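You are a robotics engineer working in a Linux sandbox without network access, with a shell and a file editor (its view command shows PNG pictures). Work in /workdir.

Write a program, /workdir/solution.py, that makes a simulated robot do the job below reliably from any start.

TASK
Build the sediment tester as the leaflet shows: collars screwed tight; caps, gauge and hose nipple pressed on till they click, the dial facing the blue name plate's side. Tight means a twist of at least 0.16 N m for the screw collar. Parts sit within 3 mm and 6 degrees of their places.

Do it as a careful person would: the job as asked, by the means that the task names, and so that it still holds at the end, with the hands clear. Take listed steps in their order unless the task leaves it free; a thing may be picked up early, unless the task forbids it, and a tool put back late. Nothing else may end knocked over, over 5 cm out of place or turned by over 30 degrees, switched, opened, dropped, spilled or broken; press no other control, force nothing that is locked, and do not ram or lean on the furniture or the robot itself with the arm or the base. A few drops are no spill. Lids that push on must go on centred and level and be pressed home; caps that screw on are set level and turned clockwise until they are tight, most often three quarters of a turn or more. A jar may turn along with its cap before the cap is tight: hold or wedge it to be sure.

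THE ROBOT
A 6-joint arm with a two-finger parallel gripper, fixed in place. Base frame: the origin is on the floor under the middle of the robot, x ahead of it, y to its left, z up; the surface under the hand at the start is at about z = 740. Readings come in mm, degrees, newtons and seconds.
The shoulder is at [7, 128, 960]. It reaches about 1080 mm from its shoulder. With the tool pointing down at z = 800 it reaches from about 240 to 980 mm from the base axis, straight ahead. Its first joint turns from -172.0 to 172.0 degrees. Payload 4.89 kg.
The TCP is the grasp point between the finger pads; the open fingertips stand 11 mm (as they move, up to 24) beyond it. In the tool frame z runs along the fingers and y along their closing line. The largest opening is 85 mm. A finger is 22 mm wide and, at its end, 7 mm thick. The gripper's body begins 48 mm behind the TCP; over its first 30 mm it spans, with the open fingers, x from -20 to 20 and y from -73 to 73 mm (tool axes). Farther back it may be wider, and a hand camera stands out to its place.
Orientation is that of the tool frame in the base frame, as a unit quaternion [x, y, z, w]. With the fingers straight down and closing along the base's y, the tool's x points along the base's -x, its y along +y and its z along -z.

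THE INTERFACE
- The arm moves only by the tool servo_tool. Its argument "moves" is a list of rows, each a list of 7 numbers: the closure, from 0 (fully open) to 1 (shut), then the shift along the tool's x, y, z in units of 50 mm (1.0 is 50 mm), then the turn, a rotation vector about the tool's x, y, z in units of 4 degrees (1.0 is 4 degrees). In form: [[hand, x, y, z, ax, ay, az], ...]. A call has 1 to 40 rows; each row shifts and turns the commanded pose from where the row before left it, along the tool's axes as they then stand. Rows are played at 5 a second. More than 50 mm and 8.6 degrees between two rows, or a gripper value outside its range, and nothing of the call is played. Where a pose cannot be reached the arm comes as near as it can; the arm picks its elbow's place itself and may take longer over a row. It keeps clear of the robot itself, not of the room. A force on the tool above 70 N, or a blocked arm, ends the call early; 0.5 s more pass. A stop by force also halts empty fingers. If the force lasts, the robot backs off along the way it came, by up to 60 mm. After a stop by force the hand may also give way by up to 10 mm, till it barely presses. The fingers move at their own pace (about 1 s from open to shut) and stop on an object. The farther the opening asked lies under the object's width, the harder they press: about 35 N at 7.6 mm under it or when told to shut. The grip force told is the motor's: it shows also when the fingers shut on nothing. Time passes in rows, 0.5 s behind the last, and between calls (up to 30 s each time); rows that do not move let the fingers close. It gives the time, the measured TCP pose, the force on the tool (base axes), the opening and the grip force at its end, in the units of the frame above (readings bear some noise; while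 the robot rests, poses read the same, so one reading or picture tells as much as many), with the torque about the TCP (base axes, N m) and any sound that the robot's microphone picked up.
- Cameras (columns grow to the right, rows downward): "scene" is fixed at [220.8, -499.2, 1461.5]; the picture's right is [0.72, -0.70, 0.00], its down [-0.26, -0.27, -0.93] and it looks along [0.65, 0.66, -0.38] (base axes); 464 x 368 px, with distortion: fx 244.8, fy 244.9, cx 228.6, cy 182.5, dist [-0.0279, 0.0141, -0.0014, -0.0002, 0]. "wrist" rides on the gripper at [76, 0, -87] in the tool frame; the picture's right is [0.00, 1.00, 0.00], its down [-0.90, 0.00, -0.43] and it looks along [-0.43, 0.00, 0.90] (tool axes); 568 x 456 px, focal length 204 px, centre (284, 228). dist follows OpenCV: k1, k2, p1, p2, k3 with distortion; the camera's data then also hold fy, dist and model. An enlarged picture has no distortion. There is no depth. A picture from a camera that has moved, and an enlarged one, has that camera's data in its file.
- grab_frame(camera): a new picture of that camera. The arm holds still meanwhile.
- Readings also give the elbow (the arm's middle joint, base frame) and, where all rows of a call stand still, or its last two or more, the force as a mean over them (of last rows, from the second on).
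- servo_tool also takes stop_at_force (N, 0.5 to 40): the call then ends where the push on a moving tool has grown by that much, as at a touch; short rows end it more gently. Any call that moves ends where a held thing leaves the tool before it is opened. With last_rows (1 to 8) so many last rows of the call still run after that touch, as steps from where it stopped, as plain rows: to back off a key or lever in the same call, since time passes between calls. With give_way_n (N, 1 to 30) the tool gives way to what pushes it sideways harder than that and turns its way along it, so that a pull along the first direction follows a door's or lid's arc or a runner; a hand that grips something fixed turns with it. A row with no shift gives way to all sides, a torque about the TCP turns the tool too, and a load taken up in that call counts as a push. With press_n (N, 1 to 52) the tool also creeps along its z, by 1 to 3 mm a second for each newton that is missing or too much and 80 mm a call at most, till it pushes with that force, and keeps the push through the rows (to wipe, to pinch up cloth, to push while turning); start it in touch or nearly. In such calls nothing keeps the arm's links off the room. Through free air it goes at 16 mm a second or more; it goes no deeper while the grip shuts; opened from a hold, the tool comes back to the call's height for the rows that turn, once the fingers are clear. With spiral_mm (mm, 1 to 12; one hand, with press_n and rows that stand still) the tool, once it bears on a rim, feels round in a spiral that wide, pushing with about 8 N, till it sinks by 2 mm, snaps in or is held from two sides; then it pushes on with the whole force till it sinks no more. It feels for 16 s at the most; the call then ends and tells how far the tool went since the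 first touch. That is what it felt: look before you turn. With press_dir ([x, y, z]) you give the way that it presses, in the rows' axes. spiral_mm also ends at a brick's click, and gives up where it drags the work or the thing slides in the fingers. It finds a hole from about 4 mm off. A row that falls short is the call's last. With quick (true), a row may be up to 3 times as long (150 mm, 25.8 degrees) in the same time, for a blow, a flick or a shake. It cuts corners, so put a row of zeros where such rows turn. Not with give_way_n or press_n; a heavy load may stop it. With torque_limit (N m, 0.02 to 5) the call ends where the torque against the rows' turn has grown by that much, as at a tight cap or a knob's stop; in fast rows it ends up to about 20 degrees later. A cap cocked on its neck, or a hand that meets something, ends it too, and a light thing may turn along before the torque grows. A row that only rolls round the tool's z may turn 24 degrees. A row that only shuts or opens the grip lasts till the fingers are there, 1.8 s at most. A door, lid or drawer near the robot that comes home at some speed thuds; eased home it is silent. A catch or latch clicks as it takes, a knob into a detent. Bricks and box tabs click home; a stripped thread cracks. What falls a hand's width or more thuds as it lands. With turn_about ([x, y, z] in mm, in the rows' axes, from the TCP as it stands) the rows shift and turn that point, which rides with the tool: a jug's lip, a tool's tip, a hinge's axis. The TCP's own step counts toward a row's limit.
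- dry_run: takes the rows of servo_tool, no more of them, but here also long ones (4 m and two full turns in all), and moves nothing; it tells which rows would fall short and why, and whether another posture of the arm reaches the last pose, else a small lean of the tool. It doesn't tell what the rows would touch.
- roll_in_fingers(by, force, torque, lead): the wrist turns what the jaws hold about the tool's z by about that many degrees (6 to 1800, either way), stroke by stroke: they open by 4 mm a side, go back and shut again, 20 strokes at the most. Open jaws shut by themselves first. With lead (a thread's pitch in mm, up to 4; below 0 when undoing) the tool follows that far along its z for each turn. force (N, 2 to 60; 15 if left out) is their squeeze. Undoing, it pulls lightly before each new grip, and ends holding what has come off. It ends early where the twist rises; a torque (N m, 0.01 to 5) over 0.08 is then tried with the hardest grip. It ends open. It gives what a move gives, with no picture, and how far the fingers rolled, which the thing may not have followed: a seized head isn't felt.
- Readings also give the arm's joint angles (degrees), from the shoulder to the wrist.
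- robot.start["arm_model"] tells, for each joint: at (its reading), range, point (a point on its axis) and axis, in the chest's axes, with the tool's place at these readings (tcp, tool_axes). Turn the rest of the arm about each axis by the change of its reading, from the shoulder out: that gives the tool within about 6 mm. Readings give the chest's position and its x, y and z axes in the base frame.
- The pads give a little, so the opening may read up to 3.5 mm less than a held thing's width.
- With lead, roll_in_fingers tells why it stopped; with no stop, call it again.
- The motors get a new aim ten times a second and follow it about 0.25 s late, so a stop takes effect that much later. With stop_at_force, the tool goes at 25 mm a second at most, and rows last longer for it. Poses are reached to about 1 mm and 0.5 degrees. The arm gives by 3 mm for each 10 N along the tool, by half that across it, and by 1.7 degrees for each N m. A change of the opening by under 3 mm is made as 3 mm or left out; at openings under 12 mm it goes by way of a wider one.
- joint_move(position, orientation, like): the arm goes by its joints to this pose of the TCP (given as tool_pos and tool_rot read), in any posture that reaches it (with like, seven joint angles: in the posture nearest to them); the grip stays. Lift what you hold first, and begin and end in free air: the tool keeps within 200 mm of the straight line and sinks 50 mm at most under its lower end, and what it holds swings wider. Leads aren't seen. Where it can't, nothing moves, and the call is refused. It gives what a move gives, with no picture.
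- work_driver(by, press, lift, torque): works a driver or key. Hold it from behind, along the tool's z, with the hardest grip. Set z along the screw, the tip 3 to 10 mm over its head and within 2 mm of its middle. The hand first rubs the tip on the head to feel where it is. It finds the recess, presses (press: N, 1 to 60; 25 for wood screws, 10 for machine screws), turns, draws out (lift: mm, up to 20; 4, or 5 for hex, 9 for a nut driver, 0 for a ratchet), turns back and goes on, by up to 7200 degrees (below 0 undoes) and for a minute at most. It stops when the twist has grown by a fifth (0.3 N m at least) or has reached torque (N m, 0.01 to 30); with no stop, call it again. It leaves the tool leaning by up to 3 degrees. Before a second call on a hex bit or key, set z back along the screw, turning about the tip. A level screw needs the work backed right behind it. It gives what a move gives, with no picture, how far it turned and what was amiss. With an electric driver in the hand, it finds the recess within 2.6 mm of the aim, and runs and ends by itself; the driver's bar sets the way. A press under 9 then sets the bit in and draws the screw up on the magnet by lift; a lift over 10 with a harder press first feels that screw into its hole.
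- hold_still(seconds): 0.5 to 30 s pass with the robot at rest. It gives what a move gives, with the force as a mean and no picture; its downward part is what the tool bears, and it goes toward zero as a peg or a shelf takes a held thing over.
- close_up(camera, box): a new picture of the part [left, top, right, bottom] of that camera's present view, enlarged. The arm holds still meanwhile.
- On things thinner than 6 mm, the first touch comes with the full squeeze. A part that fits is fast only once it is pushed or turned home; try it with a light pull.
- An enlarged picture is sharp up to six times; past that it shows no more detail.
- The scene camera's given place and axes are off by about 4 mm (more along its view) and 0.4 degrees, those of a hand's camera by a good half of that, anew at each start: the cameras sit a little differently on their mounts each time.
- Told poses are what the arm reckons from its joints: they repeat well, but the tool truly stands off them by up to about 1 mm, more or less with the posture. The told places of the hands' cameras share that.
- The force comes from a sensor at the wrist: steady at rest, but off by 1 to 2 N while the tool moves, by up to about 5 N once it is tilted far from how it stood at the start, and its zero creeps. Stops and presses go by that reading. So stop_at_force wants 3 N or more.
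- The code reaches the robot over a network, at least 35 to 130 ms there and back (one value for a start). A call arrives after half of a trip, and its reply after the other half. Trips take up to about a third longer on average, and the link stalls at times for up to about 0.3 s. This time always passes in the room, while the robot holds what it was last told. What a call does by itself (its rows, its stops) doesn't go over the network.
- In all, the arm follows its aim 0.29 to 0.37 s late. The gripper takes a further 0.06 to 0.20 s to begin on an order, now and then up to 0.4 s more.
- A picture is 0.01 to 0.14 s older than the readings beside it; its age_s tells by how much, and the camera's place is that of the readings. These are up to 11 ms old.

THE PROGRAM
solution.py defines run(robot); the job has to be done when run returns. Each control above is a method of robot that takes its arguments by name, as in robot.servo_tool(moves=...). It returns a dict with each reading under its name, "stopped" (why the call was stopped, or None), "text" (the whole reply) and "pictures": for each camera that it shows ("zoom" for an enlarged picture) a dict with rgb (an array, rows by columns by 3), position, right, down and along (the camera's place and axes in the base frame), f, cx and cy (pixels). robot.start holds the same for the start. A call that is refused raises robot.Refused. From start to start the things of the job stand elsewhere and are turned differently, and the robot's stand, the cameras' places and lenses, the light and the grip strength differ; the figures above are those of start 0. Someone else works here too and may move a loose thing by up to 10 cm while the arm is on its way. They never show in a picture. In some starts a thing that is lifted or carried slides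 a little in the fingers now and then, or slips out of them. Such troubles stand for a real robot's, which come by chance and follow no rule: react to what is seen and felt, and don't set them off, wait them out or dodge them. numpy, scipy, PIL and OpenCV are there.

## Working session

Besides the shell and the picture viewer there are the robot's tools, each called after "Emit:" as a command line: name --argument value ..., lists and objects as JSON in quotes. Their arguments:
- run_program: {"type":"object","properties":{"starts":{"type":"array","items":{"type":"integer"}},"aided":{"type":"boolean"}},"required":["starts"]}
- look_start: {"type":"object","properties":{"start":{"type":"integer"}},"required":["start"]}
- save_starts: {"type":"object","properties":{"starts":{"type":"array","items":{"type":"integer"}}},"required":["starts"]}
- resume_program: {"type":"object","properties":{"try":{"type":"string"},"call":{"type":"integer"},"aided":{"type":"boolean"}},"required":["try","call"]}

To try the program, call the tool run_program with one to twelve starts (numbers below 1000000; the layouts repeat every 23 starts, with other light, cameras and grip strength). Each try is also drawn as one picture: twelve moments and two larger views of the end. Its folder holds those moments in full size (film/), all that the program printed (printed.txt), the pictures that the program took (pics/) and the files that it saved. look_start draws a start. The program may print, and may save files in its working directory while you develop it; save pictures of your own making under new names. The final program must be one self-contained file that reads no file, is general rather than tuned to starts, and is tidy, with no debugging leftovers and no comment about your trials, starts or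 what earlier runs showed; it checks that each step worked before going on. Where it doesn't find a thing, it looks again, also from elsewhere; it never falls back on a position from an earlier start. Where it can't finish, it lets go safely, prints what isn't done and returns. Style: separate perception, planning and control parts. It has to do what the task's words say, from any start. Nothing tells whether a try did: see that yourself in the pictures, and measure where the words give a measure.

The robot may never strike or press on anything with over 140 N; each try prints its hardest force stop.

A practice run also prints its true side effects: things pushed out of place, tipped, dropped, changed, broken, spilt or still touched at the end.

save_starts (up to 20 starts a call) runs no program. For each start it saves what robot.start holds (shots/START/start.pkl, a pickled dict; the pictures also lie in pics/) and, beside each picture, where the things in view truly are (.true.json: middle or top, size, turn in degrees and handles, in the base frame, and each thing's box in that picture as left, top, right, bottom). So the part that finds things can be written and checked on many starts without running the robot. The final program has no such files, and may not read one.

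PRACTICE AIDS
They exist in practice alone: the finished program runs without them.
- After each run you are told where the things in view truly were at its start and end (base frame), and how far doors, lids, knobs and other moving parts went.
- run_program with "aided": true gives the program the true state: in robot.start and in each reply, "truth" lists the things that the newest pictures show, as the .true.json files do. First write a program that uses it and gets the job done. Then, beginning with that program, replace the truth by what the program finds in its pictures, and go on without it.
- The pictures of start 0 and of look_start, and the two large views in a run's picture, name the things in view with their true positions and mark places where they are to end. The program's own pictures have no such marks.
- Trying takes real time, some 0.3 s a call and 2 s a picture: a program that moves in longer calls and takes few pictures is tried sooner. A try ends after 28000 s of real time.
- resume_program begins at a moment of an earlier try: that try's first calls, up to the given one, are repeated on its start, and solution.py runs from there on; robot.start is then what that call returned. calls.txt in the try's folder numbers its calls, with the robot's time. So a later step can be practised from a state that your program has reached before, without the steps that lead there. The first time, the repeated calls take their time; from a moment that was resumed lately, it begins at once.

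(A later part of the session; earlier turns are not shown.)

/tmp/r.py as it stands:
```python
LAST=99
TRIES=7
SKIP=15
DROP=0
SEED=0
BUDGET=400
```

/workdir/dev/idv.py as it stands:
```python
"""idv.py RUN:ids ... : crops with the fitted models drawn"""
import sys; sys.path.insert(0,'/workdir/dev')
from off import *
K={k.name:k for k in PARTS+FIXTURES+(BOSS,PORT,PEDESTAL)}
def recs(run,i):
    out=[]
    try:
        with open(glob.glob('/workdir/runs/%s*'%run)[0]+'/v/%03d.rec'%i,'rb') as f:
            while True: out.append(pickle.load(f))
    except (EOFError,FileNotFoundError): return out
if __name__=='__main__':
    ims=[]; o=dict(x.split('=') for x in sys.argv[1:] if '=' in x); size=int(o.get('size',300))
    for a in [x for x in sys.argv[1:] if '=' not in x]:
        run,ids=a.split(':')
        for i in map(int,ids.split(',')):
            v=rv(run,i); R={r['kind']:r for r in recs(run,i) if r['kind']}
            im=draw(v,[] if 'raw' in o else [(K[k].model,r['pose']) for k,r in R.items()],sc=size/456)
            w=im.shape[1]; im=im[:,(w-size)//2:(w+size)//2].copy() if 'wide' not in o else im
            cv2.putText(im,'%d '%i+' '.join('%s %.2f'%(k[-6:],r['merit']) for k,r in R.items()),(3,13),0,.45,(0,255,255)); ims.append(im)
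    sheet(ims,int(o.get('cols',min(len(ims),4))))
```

```bash
cd /workdir && cat dev/debug.py dev/mk.py dev/plan.py dev/lg.sh; cat /tmp/g.py; ls runs
```

```text
# ---- development hooks ----
import pickle, os, builtins, time, base64, traceback
_log = open('log.txt', 'a')
np.set_printoptions(precision=2, suppress=True, linewidth=170)
def log(*a):
    builtins.print(*a, file=_log); _log.flush()
def print(*a):
    builtins.print('#%d' % _calls[0], *a); log('PRINT', *a)
_KEYS = ('t','tool_pos','tool_rot','wrist_force','wrist_torque','grip_width','finger_force','joint angles','elbow',"joints allow a turn about the tool's z of",'chest position','chest axes','mean force')
_calls = [0]; _views = [0]; _cur = {}
_note = Arm.note
def _n(self, r):
    _note(self, r)
    extra = [l.replace('; the commanded pose is now the measured one', '')[:110] for l in r['text'].split('\n') if l.split(':')[0] not in _KEYS]
    log('   #%d t%.0f' % (_calls[0], r['t']), self.position, 'F', np.round(self.force, 1), 'Tw %.2f' % self.twist, 'w', r['grip_width'], r['finger_force'], *extra)
    return r
Arm.note = _n
_view = Camera.view
def _v(self, *a, **k):
    v = _view(self, *a, **k); _views[0] += 1; v.id = _views[0]
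    os.makedirs('v', exist_ok=True)
    pickle.dump(dict(png=cv2.imencode('.png', v.rgb)[1], pose=v.pose, f=v.f, c=v.centre + .5, tool=v.tool, w=v.opening, error=self.error, call=_calls[0]), open('v/%03d.pkl' % v.id, 'wb'))
    log('   view', v.id)
    return v
Camera.view = _v
class Spy:
    def __init__(s, r): s._r = r; s.start = r.start
    def __getattr__(s, n):
        f = getattr(s._r, n)
        if n in ('Refused',): return f
        def g(**k):
            _calls[0] += 1
            if _calls[0] - _cur.get('call', 0) > BUDGET: raise KeyError('too many calls, stop for development')
            return f(**k)
        return g
def brief(t):
    if t is None: return None
    return '%s %s tilt %.0f dir %.0f' % (t.kind.name, np.round(t.middle, 1), t.tilt, bearing(t.pose[:3, 2] if t.tilt > 5 else t.pose[:3, 0]))
def _rec(view, **k):
    with open('v/%03d.rec' % view.id, 'ab') as f: pickle.dump(k, f)
def _bl(blockers):
    names = {id(k.model): k.name for k in PARTS + FIXTURES + (BOSS, PORT, PEDESTAL)}
    return [(names[id(m)], p) for m, p in blockers]
def _things(scene): return [(t.kind.name, t.pose, t.seat is not None) for t in scene.things]
def _ready(scene): return [(s.kind.name, s.pose) for s in scene.seats if s.is_ready]
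def _finds(F): return ' | '.join('%.2f %s%s' % (m, 'P ' * t.propped, brief(t)) for m, t in F[:2])
_identify = identify
def identify(view, ray, kinds, scene, propped=False):
    t0 = time.process_time(); F = _identify(view, ray, kinds, scene, propped)
    log('IDENT v%d' % view.id, 'P' * propped, ray_at(ray, 760)[:2].round(), _finds(F), '%.0fs' % (time.process_time() - t0))
    m, t = F[0] if F else (0, None)
    _rec(view, f='identify', ray=ray, kinds=[k.name for k in kinds], propped=propped, merit=m, kind=t and t.kind.name, pose=t and t.pose, things=_things(scene), ready=_ready(scene), grey=scene.grey, bench=scene.bench)
    return F
_cc = cross_check
def cross_check(things, first, second, scene):
    F = sorted(_cc(things, first, second, scene), key=lambda f: -f[0]); log('CROSS v%d v%d' % (first.id, second.id), len(things), _finds(F))
    for v in (first, second) if F else (): _rec(v, f='cross', merit=F[0][0], kind=F[0][1].kind.name, pose=F[0][1].pose)
    return F
_search = Surveyor.search
def _se(self, view, changed=False):
    log('SEARCH v%d' % view.id, view.at_height(view.size / 2, 760)[:2].round(), [k.name[-6:] for k in self.scene.missing()])
    _rec(view, f='search', kind=None, things=_things(self.scene), grey=self.scene.grey, bench=self.scene.bench, changed=np.packbits(changed) if changed is not False else None)
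    _search(self, view, changed)
Surveyor.search = _se
_mf = Scene.move_fixture
def _m(self, fixture, pose): log('MOVED', fixture.kind.name, (pose - fixture.pose)[:3, 3], rotation_between(fixture.pose, pose)); _mf(self, fixture, pose)
Scene.move_fixture = _m
_lose = Surveyor.lose
def _lo(self, thing): log('LOSE', brief(thing)); _lose(self, thing)
Surveyor.lose = _lo
_ff = find_fixture
def find_fixture(view, kind, bench):
    t, m = _ff(view, kind, bench); log('FIX v%d' % view.id, kind.name, brief(t), '%.2f' % m); return t, m
_ce = camera_error
def camera_error(views, model, pose):
    e, p, m = _ce(views, model, pose); log('CAL', len(views), e[:3, 3], rotation_between(np.eye(4), e), p[:3, 3], m); return e, p, m
_fs = find_standing
def find_standing(views, thing, blockers, reach, sway=0.5, company=()):
    p, m = _fs(views, thing, blockers, reach, sway, company); k = dict(company=company)
    log('STAND v%d' % views[-1].id, thing.kind.name, p[:3, 3], 'd', p[:3, 3] - thing.pose[:3, 3], 'axis', np.degrees(p[:2, 2]).round(1), 'yaw %.1f m %.2f' % (bearing(p[:3, 0]), m))
    for v in views[-1:]: _rec(v, f='stand', kind=thing.kind.name, guess=thing.pose, pose=p, merit=m, near=_bl(blockers), reach=reach, company=_bl(blockers_of(k.get('company', ()))), views=[w.id for w in views])
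    return p, m
_fh = find_in_hand
def find_in_hand(view, kind, held):
    h, m = _fh(view, kind, held)
    log('HAND v%d' % view.id, kind.name, h[:3, 3], 'd', h[:3, 3] - held[:3, 3], 'rot', (held[:3, :3] @ rotation_between(held, h)).round(1), 'm %.2f' % m)
    _rec(view, f='hand', kind=kind.name, held=held, pose=view.tool @ h, merit=m)
    return h, m
_sight = Surveyor.sight
def _s(self, thing):
    old = thing.pose; _lk.clear()
    try: _sight(self, thing)
    finally:
        log('SIGHT v%d' % _views[0], brief(thing), 'd', thing.pose[:3, 3] - old[:3, 3], 'rot %.1f' % norm(rotation_between(old, thing.pose)), 'm %.2f' % (_lk[0][0] if _lk else -1))
        if _lk: _rec(_lk[0][1], f='sight', kind=thing.kind.name, guess=old, pose=_lk[0][2], merit=_lk[0][0], near=_bl(blockers_of(self.scene.near(thing.middle, [thing]))), grey=self.scene.grey)
Surveyor.sight = _s
_likeness = likeness; _lk = []
def likeness(view, thing, *a):
    m = _likeness(view, thing, *a)
    if not _lk: _lk.append((m, view, thing.pose))
    return m
_insp = Assembler.inspect
def _i(self, seat):
    _lk.clear(); part = seat.part
    try: _insp(self, seat)
    finally: log('INSPECT', part.kind.name, 'off', part.pose[:3, 3] - seat.pose[:3, 3], 'tilt %.1f m %.2f' % (part.tilt, _lk[0][0] if _lk else -1))
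Assembler.inspect = _i
_nt = Planner.next_transfer
def _t(self, seat):
    t0 = time.process_time(); p = _nt(self, seat)
    d = lambda st: 'lean %.0f roll %.0f open %.0f c %.1f' % (angle_between(st.tool[:3, 2], -Z), self.linkage.roll(st.tool), st.opening, st.cost)
    log('PLAN %.1fs' % (time.process_time() - t0), *([brief(p.thing), 'seat' if p.places.final else 'port' if p.places.seat else 'park', p.held[:3, 3].round(), p.held[:3, 2].round(1), '|', d(p.take), '|', d(p.leave)] if p else ['NONE']))
    return p
Planner.next_transfer = _t
_lower = Handler.lower
def _l(self, goal, *a):
    ok = _lower(self, goal, *a); log('LOWER', ok, carry(self.arm.pose, self.pilot.held[:3, 3]) - goal[:3, 3], 'F', self.arm.force); return ok
Handler.lower = _l
KINDS = {k.name: k for k in PARTS + FIXTURES + (BOSS, PORT, PEDESTAL)}
def dump(a, name):
    sc = a.scene; idx = lambda s: a.scene.seats.index(s) if s else None
    pickle.dump(dict(bench=sc.bench, grey=sc.grey, bare=sc.bare.astype(np.float32), things=[(t.kind.name, t.pose, idx(t.seat)) for t in sc.things], flags=[(t.propped, t.trusted) for t in sc.things],
                     done=[s.done for s in sc.seats], upsets=a.surveyor.upsets, wary=a.surveyor.wary, tried=a.planner.tried,
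                     blanks=[(cv2.imencode('.jpg', v.rgb)[1], v.pose, v.f, v.centre + .5, v.tool, p) for v, p in a.surveyor.blanks],
                     sites=[next(iter(s.stack.values())).pose for s in a.scene.seats], error=a.camera.error, mount=a.camera.mount, sightings=a.camera.sightings,
                     aim=a.arm.aim, closure=a.arm.closure, calls=_calls[0], views=_views[0], link=a.pilot.linkage.__dict__, cam=(a.camera.f, a.camera.centre, a.camera.size)), open(name + '.pkl', 'wb'))
_fin = Assembler.finish
def _fi(self):
    if self.scene.seats: dump(self, 'end')
    _fin(self)
Assembler.finish = _fi
_fill = Assembler.fill
def _f(self, seat):
    i = self.scene.seats.index(seat)
    dump(self, 's%02d' % i if seat.tries == 1 else 's%02d%02d' % (i, seat.tries))
    _cur['call'] = _calls[0]
    log('SEAT', i, seat.kind.name, 'try', seat.tries, 'call', _calls[0], time.strftime('%H:%M:%S'), 'cpu %.0f' % time.process_time())
    if i >= LAST or seat.tries > TRIES: raise KeyError('stop for development')
    _fill(self, seat)
Assembler.fill = _f
FIRST, LAST, TRIES, STATE, BUDGET, SKIP, DROP, SEED = 0, 99, 99, None, 400, 0, 0, 0
_prep = Assembler.prepare
def _p(self):
    _prep(self)
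    for seat in self.scene.seats[:SKIP]:
        t = Thing(seat.kind, shifted(seat.pose, -5.9 * Z * (seat.kind is COLLAR))); self.scene.things.append(t); seat.fill(t); seat.done = True
Assembler.prepare = _p
_take, _follow, _drop = Handler.take, Arm.follow, {}
def _tk(self, transfer):
    _drop.clear()
    if DROP:
        rng = np.random.default_rng([SEED, _calls[0], int(abs(transfer.take.tool[0, 3]) * 100)])
        n = _cur.setdefault('drops', {}).get(id(transfer.places.seat or self.scene.open_seats[0]), 0)
        if rng.random() < DROP * 0.5 ** n: _drop.update(share=rng.random(), lift=rng.random() < 0.25, pilot=self.pilot, key=id(transfer.places.seat or self.scene.open_seats[0]))
    return _take(self, transfer)
Handler.take = _tk
def _fo(self, path, step=40.0, swing=7.5, rest=1, **o):
    if _drop and _drop['pilot'].carried is not None and (_drop['lift'] or step == 40):
        rows = self.rows_along(path, step, swing)[:36]; k = int(_drop['share'] * len(rows)); rows = rows[:k + 2]
        _cur['drops'][_drop['key']] = _cur['drops'].get(_drop['key'], 0) + 1; _drop.clear()
        wide = max(0, 1 - (self.opening + 5) / 85)
        self.robot.servo_tool(moves=[[self.closure if i < k else wide] + r[1:] for i, (r, _) in enumerate(rows)] + [[wide] + [0.] * 6] * 2)
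        self.note(self.robot.servo_tool(moves=[[self.closure] + [0.] * 6] * 2)); self.aim = self.pose.copy(); log('FORCED DROP'); return False
    return _follow(self, path, step, swing, rest, **o)
Arm.follow = _fo
_run = run
def run(robot):
    t0 = time.time(); spy = Spy(robot)
    if STATE:
        d = pickle.loads(base64.b64decode(STATE)); _calls[0], _views[0] = d['calls'], d['views']; _cur['call'] = _calls[0]
        Linkage.__init__ = lambda s, start: s.__dict__.update(d['link'])
        def cam(s, robot, arm):
            s.robot, s.arm, s.error, s.mount, s.sightings = robot, arm, d['error'], d['mount'], d['sightings']; s.f, s.centre, s.size = d['cam']
        Camera.__init__ = cam
        if 'tool_pos' not in spy.start: spy.start = spy.hold_still(seconds=.5)
        def prepare(a):
            sc = a.scene; sc.bench, sc.grey, sc.bare = d['bench'], d['grey'], d['bare'].astype(float)
            sc.things = [Thing(KINDS[n], p) for n, p, _ in d['things']]
            a.scene.seats = seats_on(sc.of(MANIFOLD)[0]); a.arm.aim, a.arm.closure = d['aim'], d['closure']
            for s, p in zip(a.scene.seats, d['sites']): next(iter(s.stack.values())).pose = p
            for t, (_, _, i) in zip(sc.things, d['things']):
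                if i is not None: a.scene.seats[i].fill(t)
            for s in sc.seats: s.done = s.part is not None
            for s, done in zip(sc.seats, d.get('done', ())): s.done = done
            for t, f in zip(sc.things, d.get('flags', ())): t.propped, t.trusted = f
            for s in sc.seats:
                items = sorted(s.stack.items(), key=lambda kv: ([BOSS, PORT] + list(FITTINGS)).index(kv[0])); s.stack.clear(); s.stack.update(items)
            a.surveyor.upsets, a.surveyor.wary, a.planner.tried = d.get('upsets', []), d.get('wary', False), d.get('tried', [])
            a.surveyor.blanks = [(View(cv2.imdecode(j, 1), pose, f, *c, tool), p) for j, pose, f, c, tool, p in d.get('blanks', ())]
        Assembler.prepare = prepare
    try: _run(spy)
    except Exception as e: print(e if 'for development' in str(e) else traceback.format_exc()[-900:])
    print('views', _views[0], 'real %.0f cpu %.0f' % (time.time() - t0, time.process_time()))
"""mk.py [RUN FIRST] [last=N]: builds a dev solution.py, resuming from a saved seat"""
import sys,glob,base64,pickle,subprocess
a=[x for x in sys.argv[1:] if '=' not in x]; o=dict(x.split('=') for x in sys.argv[1:] if '=' in x)
t='LAST=%s\nTRIES=%s\nSKIP=%s\nDROP=%s\nSEED=%s\nBUDGET=%s\n'%(o.get('last',99),o.get('tries',99),o.get('skip',0),o.get('drop',0),o.get('seed',0),o.get('budget',400))
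if a:
    d=glob.glob('/workdir/runs/%s*'%a[0])[0]; raw=open(d+'/s%s.pkl'%a[1].zfill(2),'rb').read()
    t+='STATE=%r\n'%base64.b64encode(raw); print('resume',d,'call',pickle.loads(raw)['calls'])
open('/tmp/r.py','w').write(t+(open(o['extra']).read() if 'extra' in o else ''))
subprocess.run(['/workdir/build.sh','dev/debug.py','/tmp/r.py'])
import sys,time; sys.path.insert(0,'/workdir/dev')
from off import *
K={k.name:k for k in PARTS+FIXTURES+(BOSS,PORT,PEDESTAL)}
def load(run,name='s00'):
    d=pickle.load(open(glob.glob('/workdir/runs/%s*'%run)[0]+'/%s.pkl'%name,'rb'))
    s=Scene(); s.bench=d['bench']; s.grey=d['grey']; s.bare=d['bare'].astype(float)
    s.things=[Thing(K[n],p) for n,p,_ in d['things']]; s.seats=seats_on(s.of(MANIFOLD)[0])
    for t,(_,_,i) in sorted(zip(s.things,d['things']),key=lambda x:x[1][2] or 0):
        if i is not None: s.seats[i].fill(t); s.seats[i].done=True
    for t,f in zip(s.things,d.get('flags',())): t.propped,t.trusted=f
    L=Linkage.__new__(Linkage); L.__dict__.update(d['link']); s.L=L
    return s,d
def desc(L,st):
    t=st.tool
    return 'lean %2.0f roll %4.0f open %.0f c %.1f'%(angle_between(t[:3,2],-Z),L.roll(t),st.opening,st.cost)
def tell(L,p):
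    if not p: return 'NONE'
    t=p.thing
    return '%-13s %s tilt %3.0f %s c%.1f H %s %s | %s | %s'%(t.kind.name,np.round(t.middle),t.tilt,'seat' if p.places.final else 'port' if p.places.seat else 'park',p.cost,np.round(p.held[:3,3]),np.round(p.held[:3,2],1),desc(L,p.take),desc(L,p.leave))
def simulate(s,only=None,show=print):
    L=s.L; P=Planner(s,L); ok=True
    for seat in s.open_seats:
        if only and seat.kind not in only:
            t=s.loose(seat.kind)[0]; t.pose=shifted(seat.pose,-5.9*Z*(t.kind is COLLAR)); seat.fill(t); continue
        for n in range(5):
            t0=time.time(); p=P.next_transfer(seat); show('%.0fs'%(time.time()-t0),tell(L,p))
            if not p: ok=False; break
            t=p.thing; t.pose=p.leave.tool@p.held
            if p.places.final: seat.fill(t); t.pose=shifted(seat.pose,-5.9*Z*(t.kind is COLLAR)); break
        else: ok=False
    return ok
#!/bin/bash
# lg.sh RUN [from call] [to call] [all]: the log, without routine moves unless "all"
f=$(ls -d /workdir/runs/$1* | head -1)/log.txt
awk -v a=${2:-0} -v b=${3:-99999} -v all=$4 '/^   #/{n=substr($1,2)+0} n>=a&&n<=b{ if (all!="" || $0 !~ /^   / || $0 ~ /stopped|heard|reach/) print }' $f | grep -v '^   view' | sed 's/the force on the tool changed by as much as was asked.*/FORCE/; s/  */ /g; s/\[ /[/g; s/ \]/]/g' | cut -c1-${W:-150}
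import sys; sys.path.insert(0,'/workdir/dev')
from plan import *
from idv import recs
s,d=load('042','s1504'); L=s.L; P=Planner(s,L); seat=s.seats[15]; g=Thing(GAUGE,[r for r in recs('042',63) if r['f']=='cross'][0]['pose']); s.things.append(g)
room=P.room(g); final=P.seat_places(seat)
print('direct',tell(L,plan_transfer(room,g,final,ceiling=40)))
for a in range(30,360,30):
    pose=seat.pose@turn(Z,a); t0=time.time()
    print(a,'in ',tell(L,plan_transfer(room,g,Places([pose],[0],final.rise,seat),ceiling=40))[36:],'%.1fs'%(time.time()-t0)); t0=time.time()
    print(a,'   on',tell(L,plan_transfer(room,Thing(GAUGE,pose),final,ceiling=40))[36:],'%.1fs'%(time.time()-t0))
002_start1
004_start0
005_start0
005_start1
005_start10
005_start11
005_start2
005_start3
005_start4
005_start5
005_start6
005_start7
005_start8
005_start9
006_start0
007_start0
008_start3
009_start3
010_start3
011_start0
012_start0
013_start0
014_start0
015_start0
016_start0
017_start0
018_start0
019_start0
020_start0
021_start0
021_start12
021_start3
021_start6
022_start0
022_start1
022_start10
022_start11
022_start13
022_start2
022_start4
022_start5
022_start6
022_start7
022_start8
022_start9
023_start1
024_start1
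025_start1
026_start1
027_start1
028_start1
029_start0
030_start0
031_start0
032_start0
033_start0
034_start1
034_start6
035_start0
036_start0
037_start0
038_start0
039_start0
040_start0
041_start1
041_start2
041_start3
041_start4
041_start5
041_start6
041_start7
041_start8
042_start1
```

```bash
cd /workdir && ls runs/042_start1 | head -30; cat dev/off.py; ls shots; cat build.sh
```

```text
calls.txt
film
film.png
log.txt
pics
printed.txt
s15.pkl
s1502.pkl
s1503.pkl
s1504.pkl
s1505.pkl
s1506.pkl
s1507.pkl
s1508.pkl
solution.py
v
import sys,glob,pickle,json
G={}
exec(compile(''.join(open(f).read() for f in sorted(glob.glob('/workdir/src/*.py'))),'solution','exec'),G)
globals().update(G)
np.set_printoptions(precision=2,suppress=True,linewidth=150)
def oldview(n,d='runs/006_start0',dt=(1.5,-.8,3.1)):
    p=pickle.load(open(f'/workdir/{d}/{n}.pkl','rb')); t,R=p['tool']
    return View(p['rgb'],frame(p['position']+R@np.array(dt),np.column_stack([p['right'],p['down'],p['along']])),p['f'],p['cx'],p['cy'],frame(t,R),p['w'])
def draw(v,items,crop=None,sc=1,text=''):
    im=(255*(v.rgb[:,:,::-1]/255.)**.7).astype(np.uint8).copy()
    if sc!=1: im=cv2.resize(im,None,fx=sc,fy=sc,interpolation=cv2.INTER_CUBIC if sc>1 else cv2.INTER_AREA)
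    for m,T in items:
        P,_=visible_edges(v,m,T)
        for u in (v.project(carry(T,P))+.5)*sc-.5:
            cv2.circle(im,tuple(np.round(u*8).astype(int)),6,(0,0,255),-1,cv2.LINE_AA,3)
    if text: cv2.putText(im,text,(3,13),0,.45,(0,255,255))
    return im
def sheet(ims,cols,f='/tmp/m.png'):
    h=max(i.shape[0] for i in ims); w=max(i.shape[1] for i in ims)
    M=np.zeros(((len(ims)+cols-1)//cols*h,cols*w,3),np.uint8)
    for k,i in enumerate(ims): M[k//cols*h:k//cols*h+i.shape[0],k%cols*w:k%cols*w+i.shape[1]]=i
    cv2.imwrite(f,M)
def rv(run,i,error=None):
    d=pickle.load(open((glob.glob('/workdir/runs/%s*'%run)[0])+'/v/%03d.pkl'%i,'rb'))
    pose=d['pose'] if error is None else d['pose']@inverse(d['error'])@error
    v=View(cv2.imdecode(d['png'],1),pose,d['f'],*d['c'],d['tool'],d['w']); v.error=d['error']; v.id=i; return v
def survey(s):
    out=[]
    for f in sorted(glob.glob(f'/workdir/runs/005_start{s}/pics/*zoom.png')):
        p=json.load(open(f[:-4]+'.json')); told=Camera.told_pose(p)
        mount=frame((76,0,-87),np.column_stack([[0,1,0],[-.9035,0,-.4286],[-.4286,0,.9035]]))
        out.append(View(cv2.imread(f)[:,:,::-1].copy(),told,p['f'],p['cx'],p['cy'],told@inverse(mount),85))
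    return out
0
1
10
11
12
13
14
15
16
17
18
19
2
20
21
22
3
4
5
6
7
8
9
#!/bin/bash
cd /workdir; cat src/*.py "$@" > solution.py; python3 -m py_compile solution.py
```

View /workdir/start0/pics/000_scene.png

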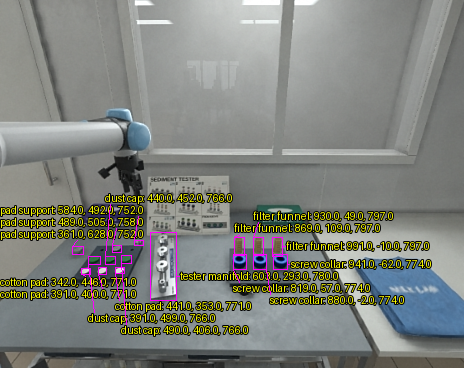

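```bash
cd /workdir && python3 dev/mk.py last=0
```

```text
(no output)
```

Emit:
run_program --starts '[9,10,11,12,13,14,15,16,17,18,19,20]'

```text
start 9: the program ran to its end; ended at 131 s after 75 calls; force stops 0; side effects: none; picture: runs/043_start9/film.png
truly, at the start (base frame, mm): tester manifold middle [711.0, 318.0, 780.0], turned 31.0 degrees; pad support middle [421.0, 660.0, 752.0], turned 109.0 degrees; cotton pad middle [402.0, 450.0, 771.0], turned -40.0 degrees; filter funnel middle [952.0, 176.0, 797.0], turned -49.0 degrees; pad support middle [578.0, 563.0, 752.0], turned 149.0 degrees; cotton pad middle [454.0, 406.0, 771.0], turned -40.0 degrees; filter funnel middle [1007.0, 112.0, 797.0], turned -49.0 degrees; pad support middle [599.0, 471.0, 758.0], turned -40.0 degrees; cotton pad middle [506.0, 362.0, 771.0], turned -40.0 degrees; filter funnel middle [1063.0, 48.0, 797.0], turned -49.0 degrees; screw collar middle [897.0, 129.0, 774.0], turned -49.0 degrees; dust cap middle [449.0, 505.0, 766.0], turned -40.0 degrees; screw collar middle [953.0, 65.0, 774.0], turned -49.0 degrees; dust cap middle [500.0, 461.0, 766.0], turned -40.0 degrees; screw collar middle [1008.0, 1.0, 774.0], turned -49.0 degrees; dust cap middle [552.0, 416.0, 766.0], turned -40.0 degrees
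truly, at the end (base frame, mm): tester manifold middle [711.0, 318.0, 780.0], turned 31.0 degrees; pad support middle [421.0, 660.0, 752.0], turned 109.0 degrees; cotton pad middle [402.0, 450.0, 771.0], turned -40.0 degrees; filter funnel middle [952.0, 176.0, 797.0], turned -49.0 degrees; pad support middle [578.0, 563.0, 752.0], turned 149.0 degrees; cotton pad middle [454.0, 406.0, 771.0], turned -40.0 degrees; filter funnel middle [1007.0, 112.0, 797.0], turned -49.0 degrees; pad support middle [599.0, 471.0, 758.0], turned -40.0 degrees; cotton pad middle [506.0, 362.0, 771.0], turned -40.0 degrees; filter funnel middle [1063.0, 48.0, 797.0], turned -49.0 degrees; screw collar middle [897.0, 129.0, 774.0], turned -49.0 degrees; dust cap middle [449.0, 505.0, 766.0], turned -40.0 degrees; screw collar middle [953.0, 65.0, 774.0], turned -49.0 degrees; dust cap middle [500.0, 461.0, 766.0], turned -40.0 degrees; screw collar middle [1008.0, 1.0, 774.0], turned -49.0 degrees; dust cap middle [552.0, 416.0, 766.0], turned -40.0 degrees
#75 'stop for development'
#75 views 50 real 321 cpu 57

start 10: the program ran to its end; ended at 125 s after 73 calls; force stops 0; side effects: none; picture: runs/043_start10/film.png
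truly, at the start (base frame, mm): tester manifold middle [667.0, 380.0, 780.0], turned 139.0 degrees; pad support middle [401.0, 706.0, 752.0], turned -164.0 degrees; cotton pad middle [263.0, 561.0, 771.0], turned -45.0 degrees; filter funnel middle [827.0, 197.0, 797.0], turned -40.0 degrees; pad support middle [413.0, 616.0, 758.0], turned -45.0 degrees; cotton pad middle [311.0, 513.0, 771.0], turned -45.0 degrees; filter funnel middle [892.0, 142.0, 797.0], turned -40.0 degrees; pad support middle [461.0, 568.0, 758.0], turned -45.0 degrees; cotton pad middle [360.0, 465.0, 771.0], turned -45.0 degrees; filter funnel middle [956.0, 87.0, 797.0], turned -40.0 degrees; screw collar middle [780.0, 142.0, 774.0], turned -40.0 degrees; dust cap middle [314.0, 612.0, 766.0], turned -45.0 degrees; screw collar middle [845.0, 87.0, 774.0], turned -40.0 degrees; dust cap middle [362.0, 564.0, 766.0], turned -45.0 degrees; screw collar middle [910.0, 32.0, 774.0], turned -40.0 degrees; dust cap middle [410.0, 517.0, 766.0], turned -45.0 degrees
truly, at the end (base frame, mm): tester manifold middle [667.0, 380.0, 780.0], turned 139.0 degrees; filter funnel middle [827.0, 197.0, 797.0], turned -40.0 degrees; pad support middle [413.0, 616.0, 758.0], turned -45.0 degrees; filter funnel middle [892.0, 142.0, 797.0], turned -40.0 degrees; pad support middle [461.0, 568.0, 758.0], turned -45.0 degrees; filter funnel middle [956.0, 87.0, 797.0], turned -40.0 degrees; screw collar middle [780.0, 142.0, 774.0], turned -40.0 degrees; screw collar middle [845.0, 87.0, 774.0], turned -40.0 degrees; dust cap middle [362.0, 564.0, 766.0], turned -45.0 degrees; screw collar middle [910.0, 32.0, 774.0], turned -40.0 degrees; dust cap middle [410.0, 517.0, 766.0], turned -45.0 degrees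; vacuum gauge middle [749.0, -7.0, 749.0], turned -164.0 degrees; hose nipple middle [651.0, 85.0, 749.0], turned 96.0 degrees; funnel board middle [845.0, 87.0, 750.0], turned -40.0 degrees; cool box lid middle [852.0, -11.0, 463.0], turned -45.0 degrees; cool pack middle [691.0, 122.0, 460.0], turned -45.0 degrees
#73 'stop for development'
#73 views 51 real 314 cpu 57

start 11: the program ran to its end; ended at 176 s after 107 calls; force stops 0; side effects: none; picture: runs/043_start11/film.png
truly, at the start (base frame, mm): tester manifold middle [661.0, 226.0, 780.0], turned 14.0 degrees; pad support middle [441.0, 637.0, 752.0], turned 20.0 degrees; cotton pad middle [338.0, 497.0, 771.0], turned -58.0 degrees; filter funnel middle [917.0, 87.0, 797.0], turned -41.0 degrees; pad support middle [496.0, 516.0, 758.0], turned -58.0 degrees; cotton pad middle [374.0, 439.0, 771.0], turned -58.0 degrees; filter funnel middle [982.0, 32.0, 797.0], turned -41.0 degrees; pad support middle [532.0, 458.0, 758.0], turned -58.0 degrees; cotton pad middle [410.0, 382.0, 771.0], turned -58.0 degrees; filter funnel middle [1046.0, -24.0, 797.0], turned -41.0 degrees; screw collar middle [870.0, 33.0, 774.0], turned -41.0 degrees; dust cap middle [399.0, 535.0, 766.0], turned -58.0 degrees; screw collar middle [934.0, -23.0, 774.0], turned -41.0 degrees; dust cap middle [435.0, 477.0, 766.0], turned -58.0 degrees; screw collar middle [999.0, -78.0, 774.0], turned -41.0 degrees; dust cap middle [471.0, 420.0, 766.0], turned -58.0 degrees
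truly, at the end (base frame, mm): tester manifold middle [661.0, 226.0, 780.0], turned 14.0 degrees; pad support middle [441.0, 637.0, 752.0], turned 20.0 degrees; cotton pad middle [338.0, 497.0, 771.0], turned -58.0 degrees; filter funnel middle [917.0, 87.0, 797.0], turned -41.0 degrees; pad support middle [496.0, 516.0, 758.0], turned -58.0 degrees; cotton pad middle [374.0, 439.0, 771.0], turned -58.0 degrees; filter funnel middle [982.0, 32.0, 797.0], turned -41.0 degrees; pad support middle [532.0, 458.0, 758.0], turned -58.0 degrees; cotton pad middle [410.0, 382.0, 771.0], turned -58.0 degrees; filter funnel middle [1046.0, -24.0, 797.0], turned -41.0 degrees; screw collar middle [870.0, 33.0, 774.0], turned -41.0 degrees; dust cap middle [399.0, 535.0, 766.0], turned -58.0 degrees; screw collar middle [934.0, -23.0, 774.0], turned -41.0 degrees; dust cap middle [435.0, 477.0, 766.0], turned -58.0 degrees; screw collar middle [999.0, -78.0, 774.0], turned -41.0 degrees; dust cap middle [471.0, 420.0, 766.0], turned -58.0 degrees
#107 'stop for development'
#107 views 78 real 413 cpu 88

start 12: the program ran to its end; ended at 168 s after 103 calls; force stops 0; side effects: none; picture: runs/043_start12/film.png
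truly, at the start (base frame, mm): tester manifold middle [735.0, 436.0, 780.0], turned -69.0 degrees; pad support middle [485.0, 744.0, 758.0], turned -67.0 degrees; cotton pad middle [352.0, 689.0, 771.0], turned -67.0 degrees; filter funnel middle [924.0, 286.0, 797.0], turned -41.0 degrees; pad support middle [511.0, 682.0, 758.0], turned -67.0 degrees; cotton pad middle [378.0, 626.0, 771.0], turned -67.0 degrees; filter funnel middle [988.0, 230.0, 797.0], turned -41.0 degrees; pad support middle [537.0, 619.0, 758.0], turned -67.0 degrees; cotton pad middle [405.0, 563.0, 771.0], turned -67.0 degrees; filter funnel middle [1052.0, 174.0, 797.0], turned -41.0 degrees; screw collar middle [877.0, 232.0, 774.0], turned -41.0 degrees; dust cap middle [419.0, 716.0, 766.0], turned -67.0 degrees; screw collar middle [941.0, 176.0, 774.0], turned -41.0 degrees; dust cap middle [445.0, 654.0, 766.0], turned -67.0 degrees; screw collar middle [1004.0, 120.0, 774.0], turned -41.0 degrees; dust cap middle [471.0, 591.0, 766.0], turned -67.0 degrees
truly, at the end (base frame, mm): tester manifold middle [735.0, 436.0, 780.0], turned -69.0 degrees; pad support middle [485.0, 744.0, 758.0], turned -67.0 degrees; cotton pad middle [352.0, 689.0, 771.0], turned -67.0 degrees; filter funnel middle [924.0, 286.0, 797.0], turned -41.0 degrees; pad support middle [511.0, 682.0, 758.0], turned -67.0 degrees; cotton pad middle [378.0, 626.0, 771.0], turned -67.0 degrees; filter funnel middle [988.0, 230.0, 797.0], turned -41.0 degrees; pad support middle [537.0, 619.0, 758.0], turned -67.0 degrees; cotton pad middle [405.0, 563.0, 771.0], turned -67.0 degrees; filter funnel middle [1052.0, 174.0, 797.0], turned -41.0 degrees; screw collar middle [877.0, 232.0, 774.0], turned -41.0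 degrees; dust cap middle [419.0, 716.0, 766.0], turned -67.0 degrees; screw collar middle [941.0, 176.0, 774.0], turned -41.0 degrees; dust cap middle [445.0, 654.0, 766.0], turned -67.0 degrees; screw collar middle [1004.0, 120.0, 774.0], turned -41.0 degrees; dust cap middle [471.0, 591.0, 766.0], turned -67.0 degrees
#103 'stop for development'
#103 views 76 real 390 cpu 86

start 13: the program ran to its end; ended at 124 s after 72 calls; force stops 0; side effects: none; picture: runs/043_start13/film.png
truly, at the start (base frame, mm): tester manifold middle [657.0, 374.0, 780.0], turned -50.0 degrees; pad support middle [391.0, 790.0, 752.0], turned -66.0 degrees; cotton pad middle [330.0, 605.0, 771.0], turned -45.0 degrees; filter funnel middle [956.0, 220.0, 797.0], turned -57.0 degrees; pad support middle [480.0, 659.0, 758.0], turned -45.0 degrees; cotton pad middle [378.0, 557.0, 771.0], turned -45.0 degrees; filter funnel middle [1003.0, 149.0, 797.0], turned -57.0 degrees; pad support middle [528.0, 610.0, 758.0], turned -45.0 degrees; cotton pad middle [426.0, 509.0, 771.0], turned -45.0 degrees; filter funnel middle [1049.0, 78.0, 797.0], turned -57.0 degrees; screw collar middle [896.0, 181.0, 774.0], turned -57.0 degrees; dust cap middle [381.0, 656.0, 766.0], turned -45.0 degrees; screw collar middle [942.0, 110.0, 774.0], turned -57.0 degrees; dust cap middle [429.0, 608.0, 766.0], turned -45.0 degrees; screw collar middle [989.0, 39.0, 774.0], turned -57.0 degrees; dust cap middle [477.0, 560.0, 766.0], turned -45.0 degrees
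truly, at the end (base frame, mm): tester manifold middle [657.0, 374.0, 780.0], turned -50.0 degrees; pad support middle [391.0, 790.0, 752.0], turned -66.0 degrees; cotton pad middle [330.0, 605.0, 771.0], turned -45.0 degrees; filter funnel middle [956.0, 220.0, 797.0], turned -57.0 degrees; pad support middle [480.0, 659.0, 758.0], turned -45.0 degrees; cotton pad middle [378.0, 557.0, 771.0], turned -45.0 degrees; filter funnel middle [1003.0, 149.0, 797.0], turned -57.0 degrees; pad support middle [528.0, 610.0, 758.0], turned -45.0 degrees; cotton pad middle [426.0, 509.0, 771.0], turned -45.0 degrees; filter funnel middle [1049.0, 78.0, 797.0], turned -57.0 degrees; screw collar middle [896.0, 181.0, 774.0], turned -57.0 degrees; dust cap middle [381.0, 656.0, 766.0], turned -45.0 degrees; screw collar middle [942.0, 110.0, 774.0], turned -57.0 degrees; dust cap middle [429.0, 608.0, 766.0], turned -45.0 degrees; screw collar middle [989.0, 39.0, 774.0], turned -57.0 degrees; dust cap middle [477.0, 560.0, 766.0], turned -45.0 degrees
#72 'stop for development'
#72 views 49 real 321 cpu 58

start 14: the program ran to its end; ended at 164 s after 89 calls; force stops 0; side effects: none; picture: runs/043_start14/film.png
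truly, at the start (base frame, mm): tester manifold middle [554.0, 352.0, 780.0], turned 150.0 degrees; pad support middle [341.0, 747.0, 752.0], turned 140.0 degrees; cotton pad middle [204.0, 584.0, 771.0], turned -51.0 degrees; filter funnel middle [793.0, 211.0, 797.0], turned -44.0 degrees; pad support middle [405.0, 652.0, 752.0], turned -71.0 degrees; cotton pad middle [246.0, 531.0, 771.0], turned -51.0 degrees; filter funnel middle [854.0, 152.0, 797.0], turned -44.0 degrees; pad support middle [401.0, 569.0, 758.0], turned -51.0 degrees; cotton pad middle [289.0, 478.0, 771.0], turned -51.0 degrees; filter funnel middle [915.0, 93.0, 797.0], turned -44.0 degrees; screw collar middle [743.0, 160.0, 774.0], turned -44.0 degrees; dust cap middle [260.0, 629.0, 766.0], turned -51.0 degrees; screw collar middle [804.0, 100.0, 774.0], turned -44.0 degrees; dust cap middle [302.0, 576.0, 766.0], turned -51.0 degrees; screw collar middle [865.0, 41.0, 774.0], turned -44.0 degrees; dust cap middle [345.0, 523.0, 766.0], turned -51.0 degrees
truly, at the end (base frame, mm): tester manifold middle [554.0, 352.0, 780.0], turned 150.0 degrees; pad support middle [341.0, 747.0, 752.0], turned 140.0 degrees; cotton pad middle [204.0, 584.0, 771.0], turned -51.0 degrees; filter funnel middle [793.0, 211.0, 797.0], turned -44.0 degrees; pad support middle [405.0, 652.0, 752.0], turned -71.0 degrees; cotton pad middle [246.0, 531.0, 771.0], turned -51.0 degrees; filter funnel middle [854.0, 152.0, 797.0], turned -44.0 degrees; pad support middle [401.0, 569.0, 758.0], turned -51.0 degrees; cotton pad middle [289.0, 478.0, 771.0], turned -51.0 degrees; filter funnel middle [915.0, 93.0, 797.0], turned -44.0 degrees; screw collar middle [743.0, 160.0, 774.0], turned -44.0 degrees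; dust cap middle [260.0, 629.0, 766.0], turned -51.0 degrees; screw collar middle [804.0, 100.0, 774.0], turned -44.0 degrees; dust cap middle [302.0, 576.0, 766.0], turned -51.0 degrees; screw collar middle [865.0, 41.0, 774.0], turned -44.0 degrees; dust cap middle [345.0, 523.0, 766.0], turned -51.0 degrees
#89 'stop for development'
#89 views 59 real 361 cpu 63

start 15: the program ran to its end; ended at 125 s after 74 calls; force stops 0; side effects: none; picture: runs/043_start15/film.png
truly, at the start (base frame, mm): tester manifold middle [734.0, 234.0, 780.0], turned 82.0 degrees; pad support middle [442.0, 610.0, 752.0], turned 131.0 degrees; cotton pad middle [410.0, 446.0, 771.0], turned -59.0 degrees; filter funnel middle [947.0, 56.0, 797.0], turned -43.0 degrees; pad support middle [569.0, 462.0, 758.0], turned -59.0 degrees; cotton pad middle [445.0, 387.0, 771.0], turned -59.0 degrees; filter funnel middle [1010.0, -2.0, 797.0], turned -43.0 degrees; pad support middle [604.0, 403.0, 758.0], turned -59.0 degrees; cotton pad middle [480.0, 329.0, 771.0], turned -59.0 degrees; filter funnel middle [1072.0, -60.0, 797.0], turned -43.0 degrees; screw collar middle [899.0, 3.0, 774.0], turned -43.0 degrees; dust cap middle [472.0, 483.0, 766.0], turned -59.0 degrees; screw collar middle [961.0, -55.0, 774.0], turned -43.0 degrees; dust cap middle [507.0, 425.0, 766.0], turned -59.0 degrees; screw collar middle [1023.0, -112.0, 774.0], turned -43.0 degrees; dust cap middle [542.0, 366.0, 766.0], turned -59.0 degrees
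truly, at the end (base frame, mm): tester manifold middle [734.0, 234.0, 780.0], turned 82.0 degrees; pad support middle [442.0, 610.0, 752.0], turned 131.0 degrees; cotton pad middle [410.0, 446.0, 771.0], turned -59.0 degrees; filter funnel middle [947.0, 56.0, 797.0], turned -43.0 degrees; pad support middle [569.0, 462.0, 758.0], turned -59.0 degrees; cotton pad middle [445.0, 387.0, 771.0], turned -59.0 degrees; filter funnel middle [1010.0, -2.0, 797.0], turned -43.0 degrees; pad support middle [604.0, 403.0, 758.0], turned -59.0 degrees; cotton pad middle [480.0, 329.0, 771.0], turned -59.0 degrees; filter funnel middle [1072.0, -60.0, 797.0], turned -43.0 degrees; screw collar middle [899.0, 3.0, 774.0], turned -43.0 degrees; dust cap middle [472.0, 483.0, 766.0], turned -59.0 degrees; screw collar middle [961.0, -55.0, 774.0], turned -43.0 degrees; dust cap middle [507.0, 425.0, 766.0], turned -59.0 degrees; screw collar middle [1023.0, -112.0, 774.0], turned -43.0 degrees; dust cap middle [542.0, 366.0, 766.0], turned -59.0 degrees
#74 'stop for development'
#74 views 51 real 333 cpu 60

start 16: the program ran to its end; ended at 118 s after 75 calls; force stops 0; side effects: none; picture: runs/043_start16/film.png
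truly, at the start (base frame, mm): tester manifold middle [667.0, 291.0, 780.0], turned -97.0 degrees; pad support middle [477.0, 669.0, 752.0], turned 132.0 degrees; cotton pad middle [324.0, 553.0, 771.0], turned -63.0 degrees; filter funnel middle [889.0, 182.0, 797.0], turned -45.0 degrees; pad support middle [483.0, 557.0, 758.0], turned -63.0 degrees; cotton pad middle [354.0, 492.0, 771.0], turned -63.0 degrees; filter funnel middle [949.0, 122.0, 797.0], turned -45.0 degrees; pad support middle [563.0, 525.0, 752.0], turned -141.0 degrees; cotton pad middle [385.0, 432.0, 771.0], turned -63.0 degrees; filter funnel middle [1009.0, 62.0, 797.0], turned -45.0 degrees; screw collar middle [838.0, 131.0, 774.0], turned -45.0 degrees; dust cap middle [388.0, 585.0, 766.0], turned -63.0 degrees; screw collar middle [898.0, 71.0, 774.0], turned -45.0 degrees; dust cap middle [418.0, 525.0, 766.0], turned -63.0 degrees; screw collar middle [958.0, 11.0, 774.0], turned -45.0 degrees; dust cap middle [449.0, 464.0, 766.0], turned -63.0 degrees
truly, at the end (base frame, mm): tester manifold middle [667.0, 291.0, 780.0], turned -97.0 degrees; pad support middle [477.0, 669.0, 752.0], turned 132.0 degrees; cotton pad middle [324.0, 553.0, 771.0], turned -63.0 degrees; filter funnel middle [889.0, 182.0, 797.0], turned -45.0 degrees; pad support middle [483.0, 557.0, 758.0], turned -63.0 degrees; cotton pad middle [354.0, 492.0, 771.0], turned -63.0 degrees; filter funnel middle [949.0, 122.0, 797.0], turned -45.0 degrees; pad support middle [563.0, 525.0, 752.0], turned -141.0 degrees; cotton pad middle [385.0, 432.0, 771.0], turned -63.0 degrees; filter funnel middle [1009.0, 62.0, 797.0], turned -45.0 degrees; screw collar middle [838.0, 131.0, 774.0], turned -45.0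 degrees; dust cap middle [388.0, 585.0, 766.0], turned -63.0 degrees; screw collar middle [898.0, 71.0, 774.0], turned -45.0 degrees; dust cap middle [418.0, 525.0, 766.0], turned -63.0 degrees; screw collar middle [958.0, 11.0, 774.0], turned -45.0 degrees; dust cap middle [449.0, 464.0, 766.0], turned -63.0 degrees
#75 'stop for development'
#75 views 51 real 264 cpu 41

start 17: the program ran to its end; ended at 127 s after 72 calls; force stops 0; side effects: none; picture: runs/043_start17/film.png
truly, at the start (base frame, mm): tester manifold middle [715.0, 296.0, 780.0], turned -62.0 degrees; pad support middle [450.0, 624.0, 752.0], turned -172.0 degrees; cotton pad middle [339.0, 457.0, 771.0], turned -45.0 degrees; filter funnel middle [914.0, 85.0, 797.0], turned -46.0 degrees; pad support middle [489.0, 511.0, 758.0], turned -45.0 degrees; cotton pad middle [387.0, 409.0, 771.0], turned -45.0 degrees; filter funnel middle [972.0, 24.0, 797.0], turned -46.0 degrees; pad support middle [537.0, 462.0, 758.0], turned -45.0 degrees; cotton pad middle [436.0, 361.0, 771.0], turned -45.0 degrees; filter funnel middle [1031.0, -38.0, 797.0], turned -46.0 degrees; screw collar middle [861.0, 36.0, 774.0], turned -46.0 degrees; dust cap middle [390.0, 508.0, 766.0], turned -45.0 degrees; screw collar middle [920.0, -26.0, 774.0], turned -46.0 degrees; dust cap middle [438.0, 460.0, 766.0], turned -45.0 degrees; screw collar middle [979.0, -87.0, 774.0], turned -46.0 degrees; dust cap middle [486.0, 412.0, 766.0], turned -45.0 degrees
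truly, at the end (base frame, mm): tester manifold middle [715.0, 296.0, 780.0], turned -62.0 degrees; pad support middle [450.0, 624.0, 752.0], turned -172.0 degrees; cotton pad middle [339.0, 457.0, 771.0], turned -45.0 degrees; filter funnel middle [914.0, 85.0, 797.0], turned -46.0 degrees; pad support middle [489.0, 511.0, 758.0], turned -45.0 degrees; cotton pad middle [387.0, 409.0, 771.0], turned -45.0 degrees; filter funnel middle [972.0, 24.0, 797.0], turned -46.0 degrees; pad support middle [537.0, 462.0, 758.0], turned -45.0 degrees; cotton pad middle [436.0, 361.0, 771.0], turned -45.0 degrees; filter funnel middle [1031.0, -38.0, 797.0], turned -46.0 degrees; screw collar middle [861.0, 36.0, 774.0], turned -46.0 degrees; dust cap middle [390.0, 508.0, 766.0], turned -45.0 degrees; screw collar middle [920.0, -26.0, 774.0], turned -46.0 degrees; dust cap middle [438.0, 460.0, 766.0], turned -45.0 degrees; screw collar middle [979.0, -87.0, 774.0], turned -46.0 degrees; dust cap middle [486.0, 412.0, 766.0], turned -45.0 degrees
#72 'stop for development'
#72 views 50 real 326 cpu 60

start 18: the program ran to its end; ended at 131 s after 77 calls; force stops 0; side effects: none; picture: runs/043_start18/film.png
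truly, at the start (base frame, mm): tester manifold middle [698.0, 331.0, 780.0], turned -52.0 degrees; pad support middle [355.0, 657.0, 752.0], turned -86.0 degrees; cotton pad middle [290.0, 473.0, 771.0], turned -47.0 degrees; filter funnel middle [877.0, 87.0, 797.0], turned -59.0 degrees; pad support middle [441.0, 522.0, 758.0], turned -47.0 degrees; cotton pad middle [337.0, 423.0, 771.0], turned -47.0 degrees; filter funnel middle [921.0, 14.0, 797.0], turned -59.0 degrees; pad support middle [526.0, 517.0, 752.0], turned -32.0 degrees; cotton pad middle [384.0, 374.0, 771.0], turned -47.0 degrees; filter funnel middle [965.0, -59.0, 797.0], turned -59.0 degrees; screw collar middle [815.0, 49.0, 774.0], turned -59.0 degrees; dust cap middle [342.0, 522.0, 766.0], turned -47.0 degrees; screw collar middle [859.0, -23.0, 774.0], turned -59.0 degrees; dust cap middle [389.0, 473.0, 766.0], turned -47.0 degrees; screw collar middle [903.0, -96.0, 774.0], turned -59.0 degrees; dust cap middle [436.0, 424.0, 766.0], turned -47.0 degrees
truly, at the end (base frame, mm): tester manifold middle [698.0, 331.0, 780.0], turned -52.0 degrees; filter funnel middle [877.0, 87.0, 797.0], turned -59.0 degrees; filter funnel middle [921.0, 14.0, 797.0], turned -59.0 degrees; filter funnel middle [965.0, -59.0, 797.0], turned -59.0 degrees; screw collar middle [815.0, 49.0, 774.0], turned -59.0 degrees; dust cap middle [342.0, 522.0, 766.0], turned -47.0 degrees; screw collar middle [859.0, -23.0, 774.0], turned -59.0 degrees; dust cap middle [389.0, 473.0, 766.0], turned -47.0 degrees; screw collar middle [903.0, -96.0, 774.0], turned -59.0 degrees; dust cap middle [436.0, 424.0, 766.0], turned -47.0 degrees; vacuum gauge middle [689.0, 100.0, 749.0], turned 116.0 degrees;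 hose nipple middle [729.0, -37.0, 749.0], turned -67.0 degrees; funnel board middle [859.0, -23.0, 750.0], turned -59.0 degrees; cool box lid middle [852.0, -81.0, 463.0], turned -45.0 degrees
#77 'stop for development'
#77 views 51 real 269 cpu 38

start 19: the program ran to its end; ended at 144 s after 76 calls; force stops 0; side effects: none; picture: runs/043_start19/film.png
truly, at the start (base frame, mm): tester manifold middle [630.0, 312.0, 780.0], turned -90.0 degrees; pad support middle [274.0, 664.0, 752.0], turned -136.0 degrees; cotton pad middle [245.0, 494.0, 771.0], turned -47.0 degrees; filter funnel middle [837.0, 167.0, 797.0], turned -47.0 degrees; pad support middle [397.0, 541.0, 758.0], turned -47.0 degrees; cotton pad middle [291.0, 444.0, 771.0], turned -47.0 degrees; filter funnel middle [895.0, 105.0, 797.0], turned -47.0 degrees; pad support middle [443.0, 491.0, 758.0], turned -47.0 degrees; cotton pad middle [338.0, 394.0, 771.0], turned -47.0 degrees; filter funnel middle [953.0, 43.0, 797.0], turned -47.0 degrees; screw collar middle [784.0, 118.0, 774.0], turned -47.0 degrees; dust cap middle [298.0, 542.0, 766.0], turned -47.0 degrees; screw collar middle [842.0, 56.0, 774.0], turned -47.0 degrees; dust cap middle [344.0, 492.0, 766.0], turned -47.0 degrees; screw collar middle [900.0, -6.0, 774.0], turned -47.0 degrees; dust cap middle [390.0, 442.0, 766.0], turned -47.0 degrees
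truly, at the end (base frame, mm): tester manifold middle [630.0, 312.0, 780.0], turned -90.0 degrees; pad support middle [274.0, 664.0, 752.0], turned -136.0 degrees; cotton pad middle [245.0, 494.0, 771.0], turned -47.0 degrees; filter funnel middle [837.0, 167.0, 797.0], turned -47.0 degrees; pad support middle [397.0, 541.0, 758.0], turned -47.0 degrees; cotton pad middle [291.0, 444.0, 771.0], turned -47.0 degrees; filter funnel middle [895.0, 105.0, 797.0], turned -47.0 degrees; pad support middle [443.0, 491.0, 758.0], turned -47.0 degrees; cotton pad middle [338.0, 394.0, 771.0], turned -47.0 degrees; filter funnel middle [953.0, 43.0, 797.0], turned -47.0 degrees; screw collar middle [784.0, 118.0, 774.0], turned -47.0 degrees; dust cap middle [298.0, 542.0, 766.0], turned -47.0 degrees; screw collar middle [842.0, 56.0, 774.0], turned -47.0 degrees; dust cap middle [344.0, 492.0, 766.0], turned -47.0 degrees; screw collar middle [900.0, -6.0, 774.0], turned -47.0 degrees; dust cap middle [390.0, 442.0, 766.0], turned -47.0 degrees
#76 'stop for development'
#76 views 50 real 322 cpu 57

start 20: the program ran to its end; ended at 130 s after 76 calls; force stops 0; side effects: none; picture: runs/043_start20/film.png
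truly, at the start (base frame, mm): tester manifold middle [605.0, 303.0, 780.0], turned 104.0 degrees; pad support middle [295.0, 679.0, 752.0], turned 16.0 degrees; cotton pad middle [269.0, 527.0, 771.0], turned -45.0 degrees; filter funnel middle [857.0, 160.0, 797.0], turned -53.0 degrees; pad support middle [419.0, 581.0, 758.0], turned -45.0 degrees; cotton pad middle [317.0, 479.0, 771.0], turned -45.0 degrees; filter funnel middle [908.0, 93.0, 797.0], turned -53.0 degrees; pad support middle [524.0, 507.0, 752.0], turned -39.0 degrees; cotton pad middle [365.0, 431.0, 771.0], turned -45.0 degrees; filter funnel middle [960.0, 25.0, 797.0], turned -53.0 degrees; screw collar middle [799.0, 116.0, 774.0], turned -53.0 degrees; dust cap middle [320.0, 578.0, 766.0], turned -45.0 degrees; screw collar middle [851.0, 49.0, 774.0], turned -53.0 degrees; dust cap middle [368.0, 530.0, 766.0], turned -45.0 degrees; screw collar middle [903.0, -19.0, 774.0], turned -53.0 degrees; dust cap middle [416.0, 482.0, 766.0], turned -45.0 degrees
truly, at the end (base frame, mm): tester manifold middle [605.0, 303.0, 780.0], turned 104.0 degrees; pad support middle [295.0, 679.0, 752.0], turned 16.0 degrees; cotton pad middle [269.0, 527.0, 771.0], turned -45.0 degrees; filter funnel middle [857.0, 160.0, 797.0], turned -53.0 degrees; pad support middle [419.0, 581.0, 758.0], turned -45.0 degrees; cotton pad middle [317.0, 479.0, 771.0], turned -45.0 degrees; filter funnel middle [908.0, 93.0, 797.0], turned -53.0 degrees; pad support middle [524.0, 507.0, 752.0], turned -39.0 degrees; cotton pad middle [365.0, 431.0, 771.0], turned -45.0 degrees; filter funnel middle [960.0, 25.0, 797.0], turned -53.0 degrees; screw collar middle [799.0, 116.0, 774.0], turned -53.0 degrees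; dust cap middle [320.0, 578.0, 766.0], turned -45.0 degrees; screw collar middle [851.0, 49.0, 774.0], turned -53.0 degrees; dust cap middle [368.0, 530.0, 766.0], turned -45.0 degrees; screw collar middle [903.0, -19.0, 774.0], turned -53.0 degrees; dust cap middle [416.0, 482.0, 766.0], turned -45.0 degrees
#76 'stop for development'
#76 views 51 real 323 cpu 55
```

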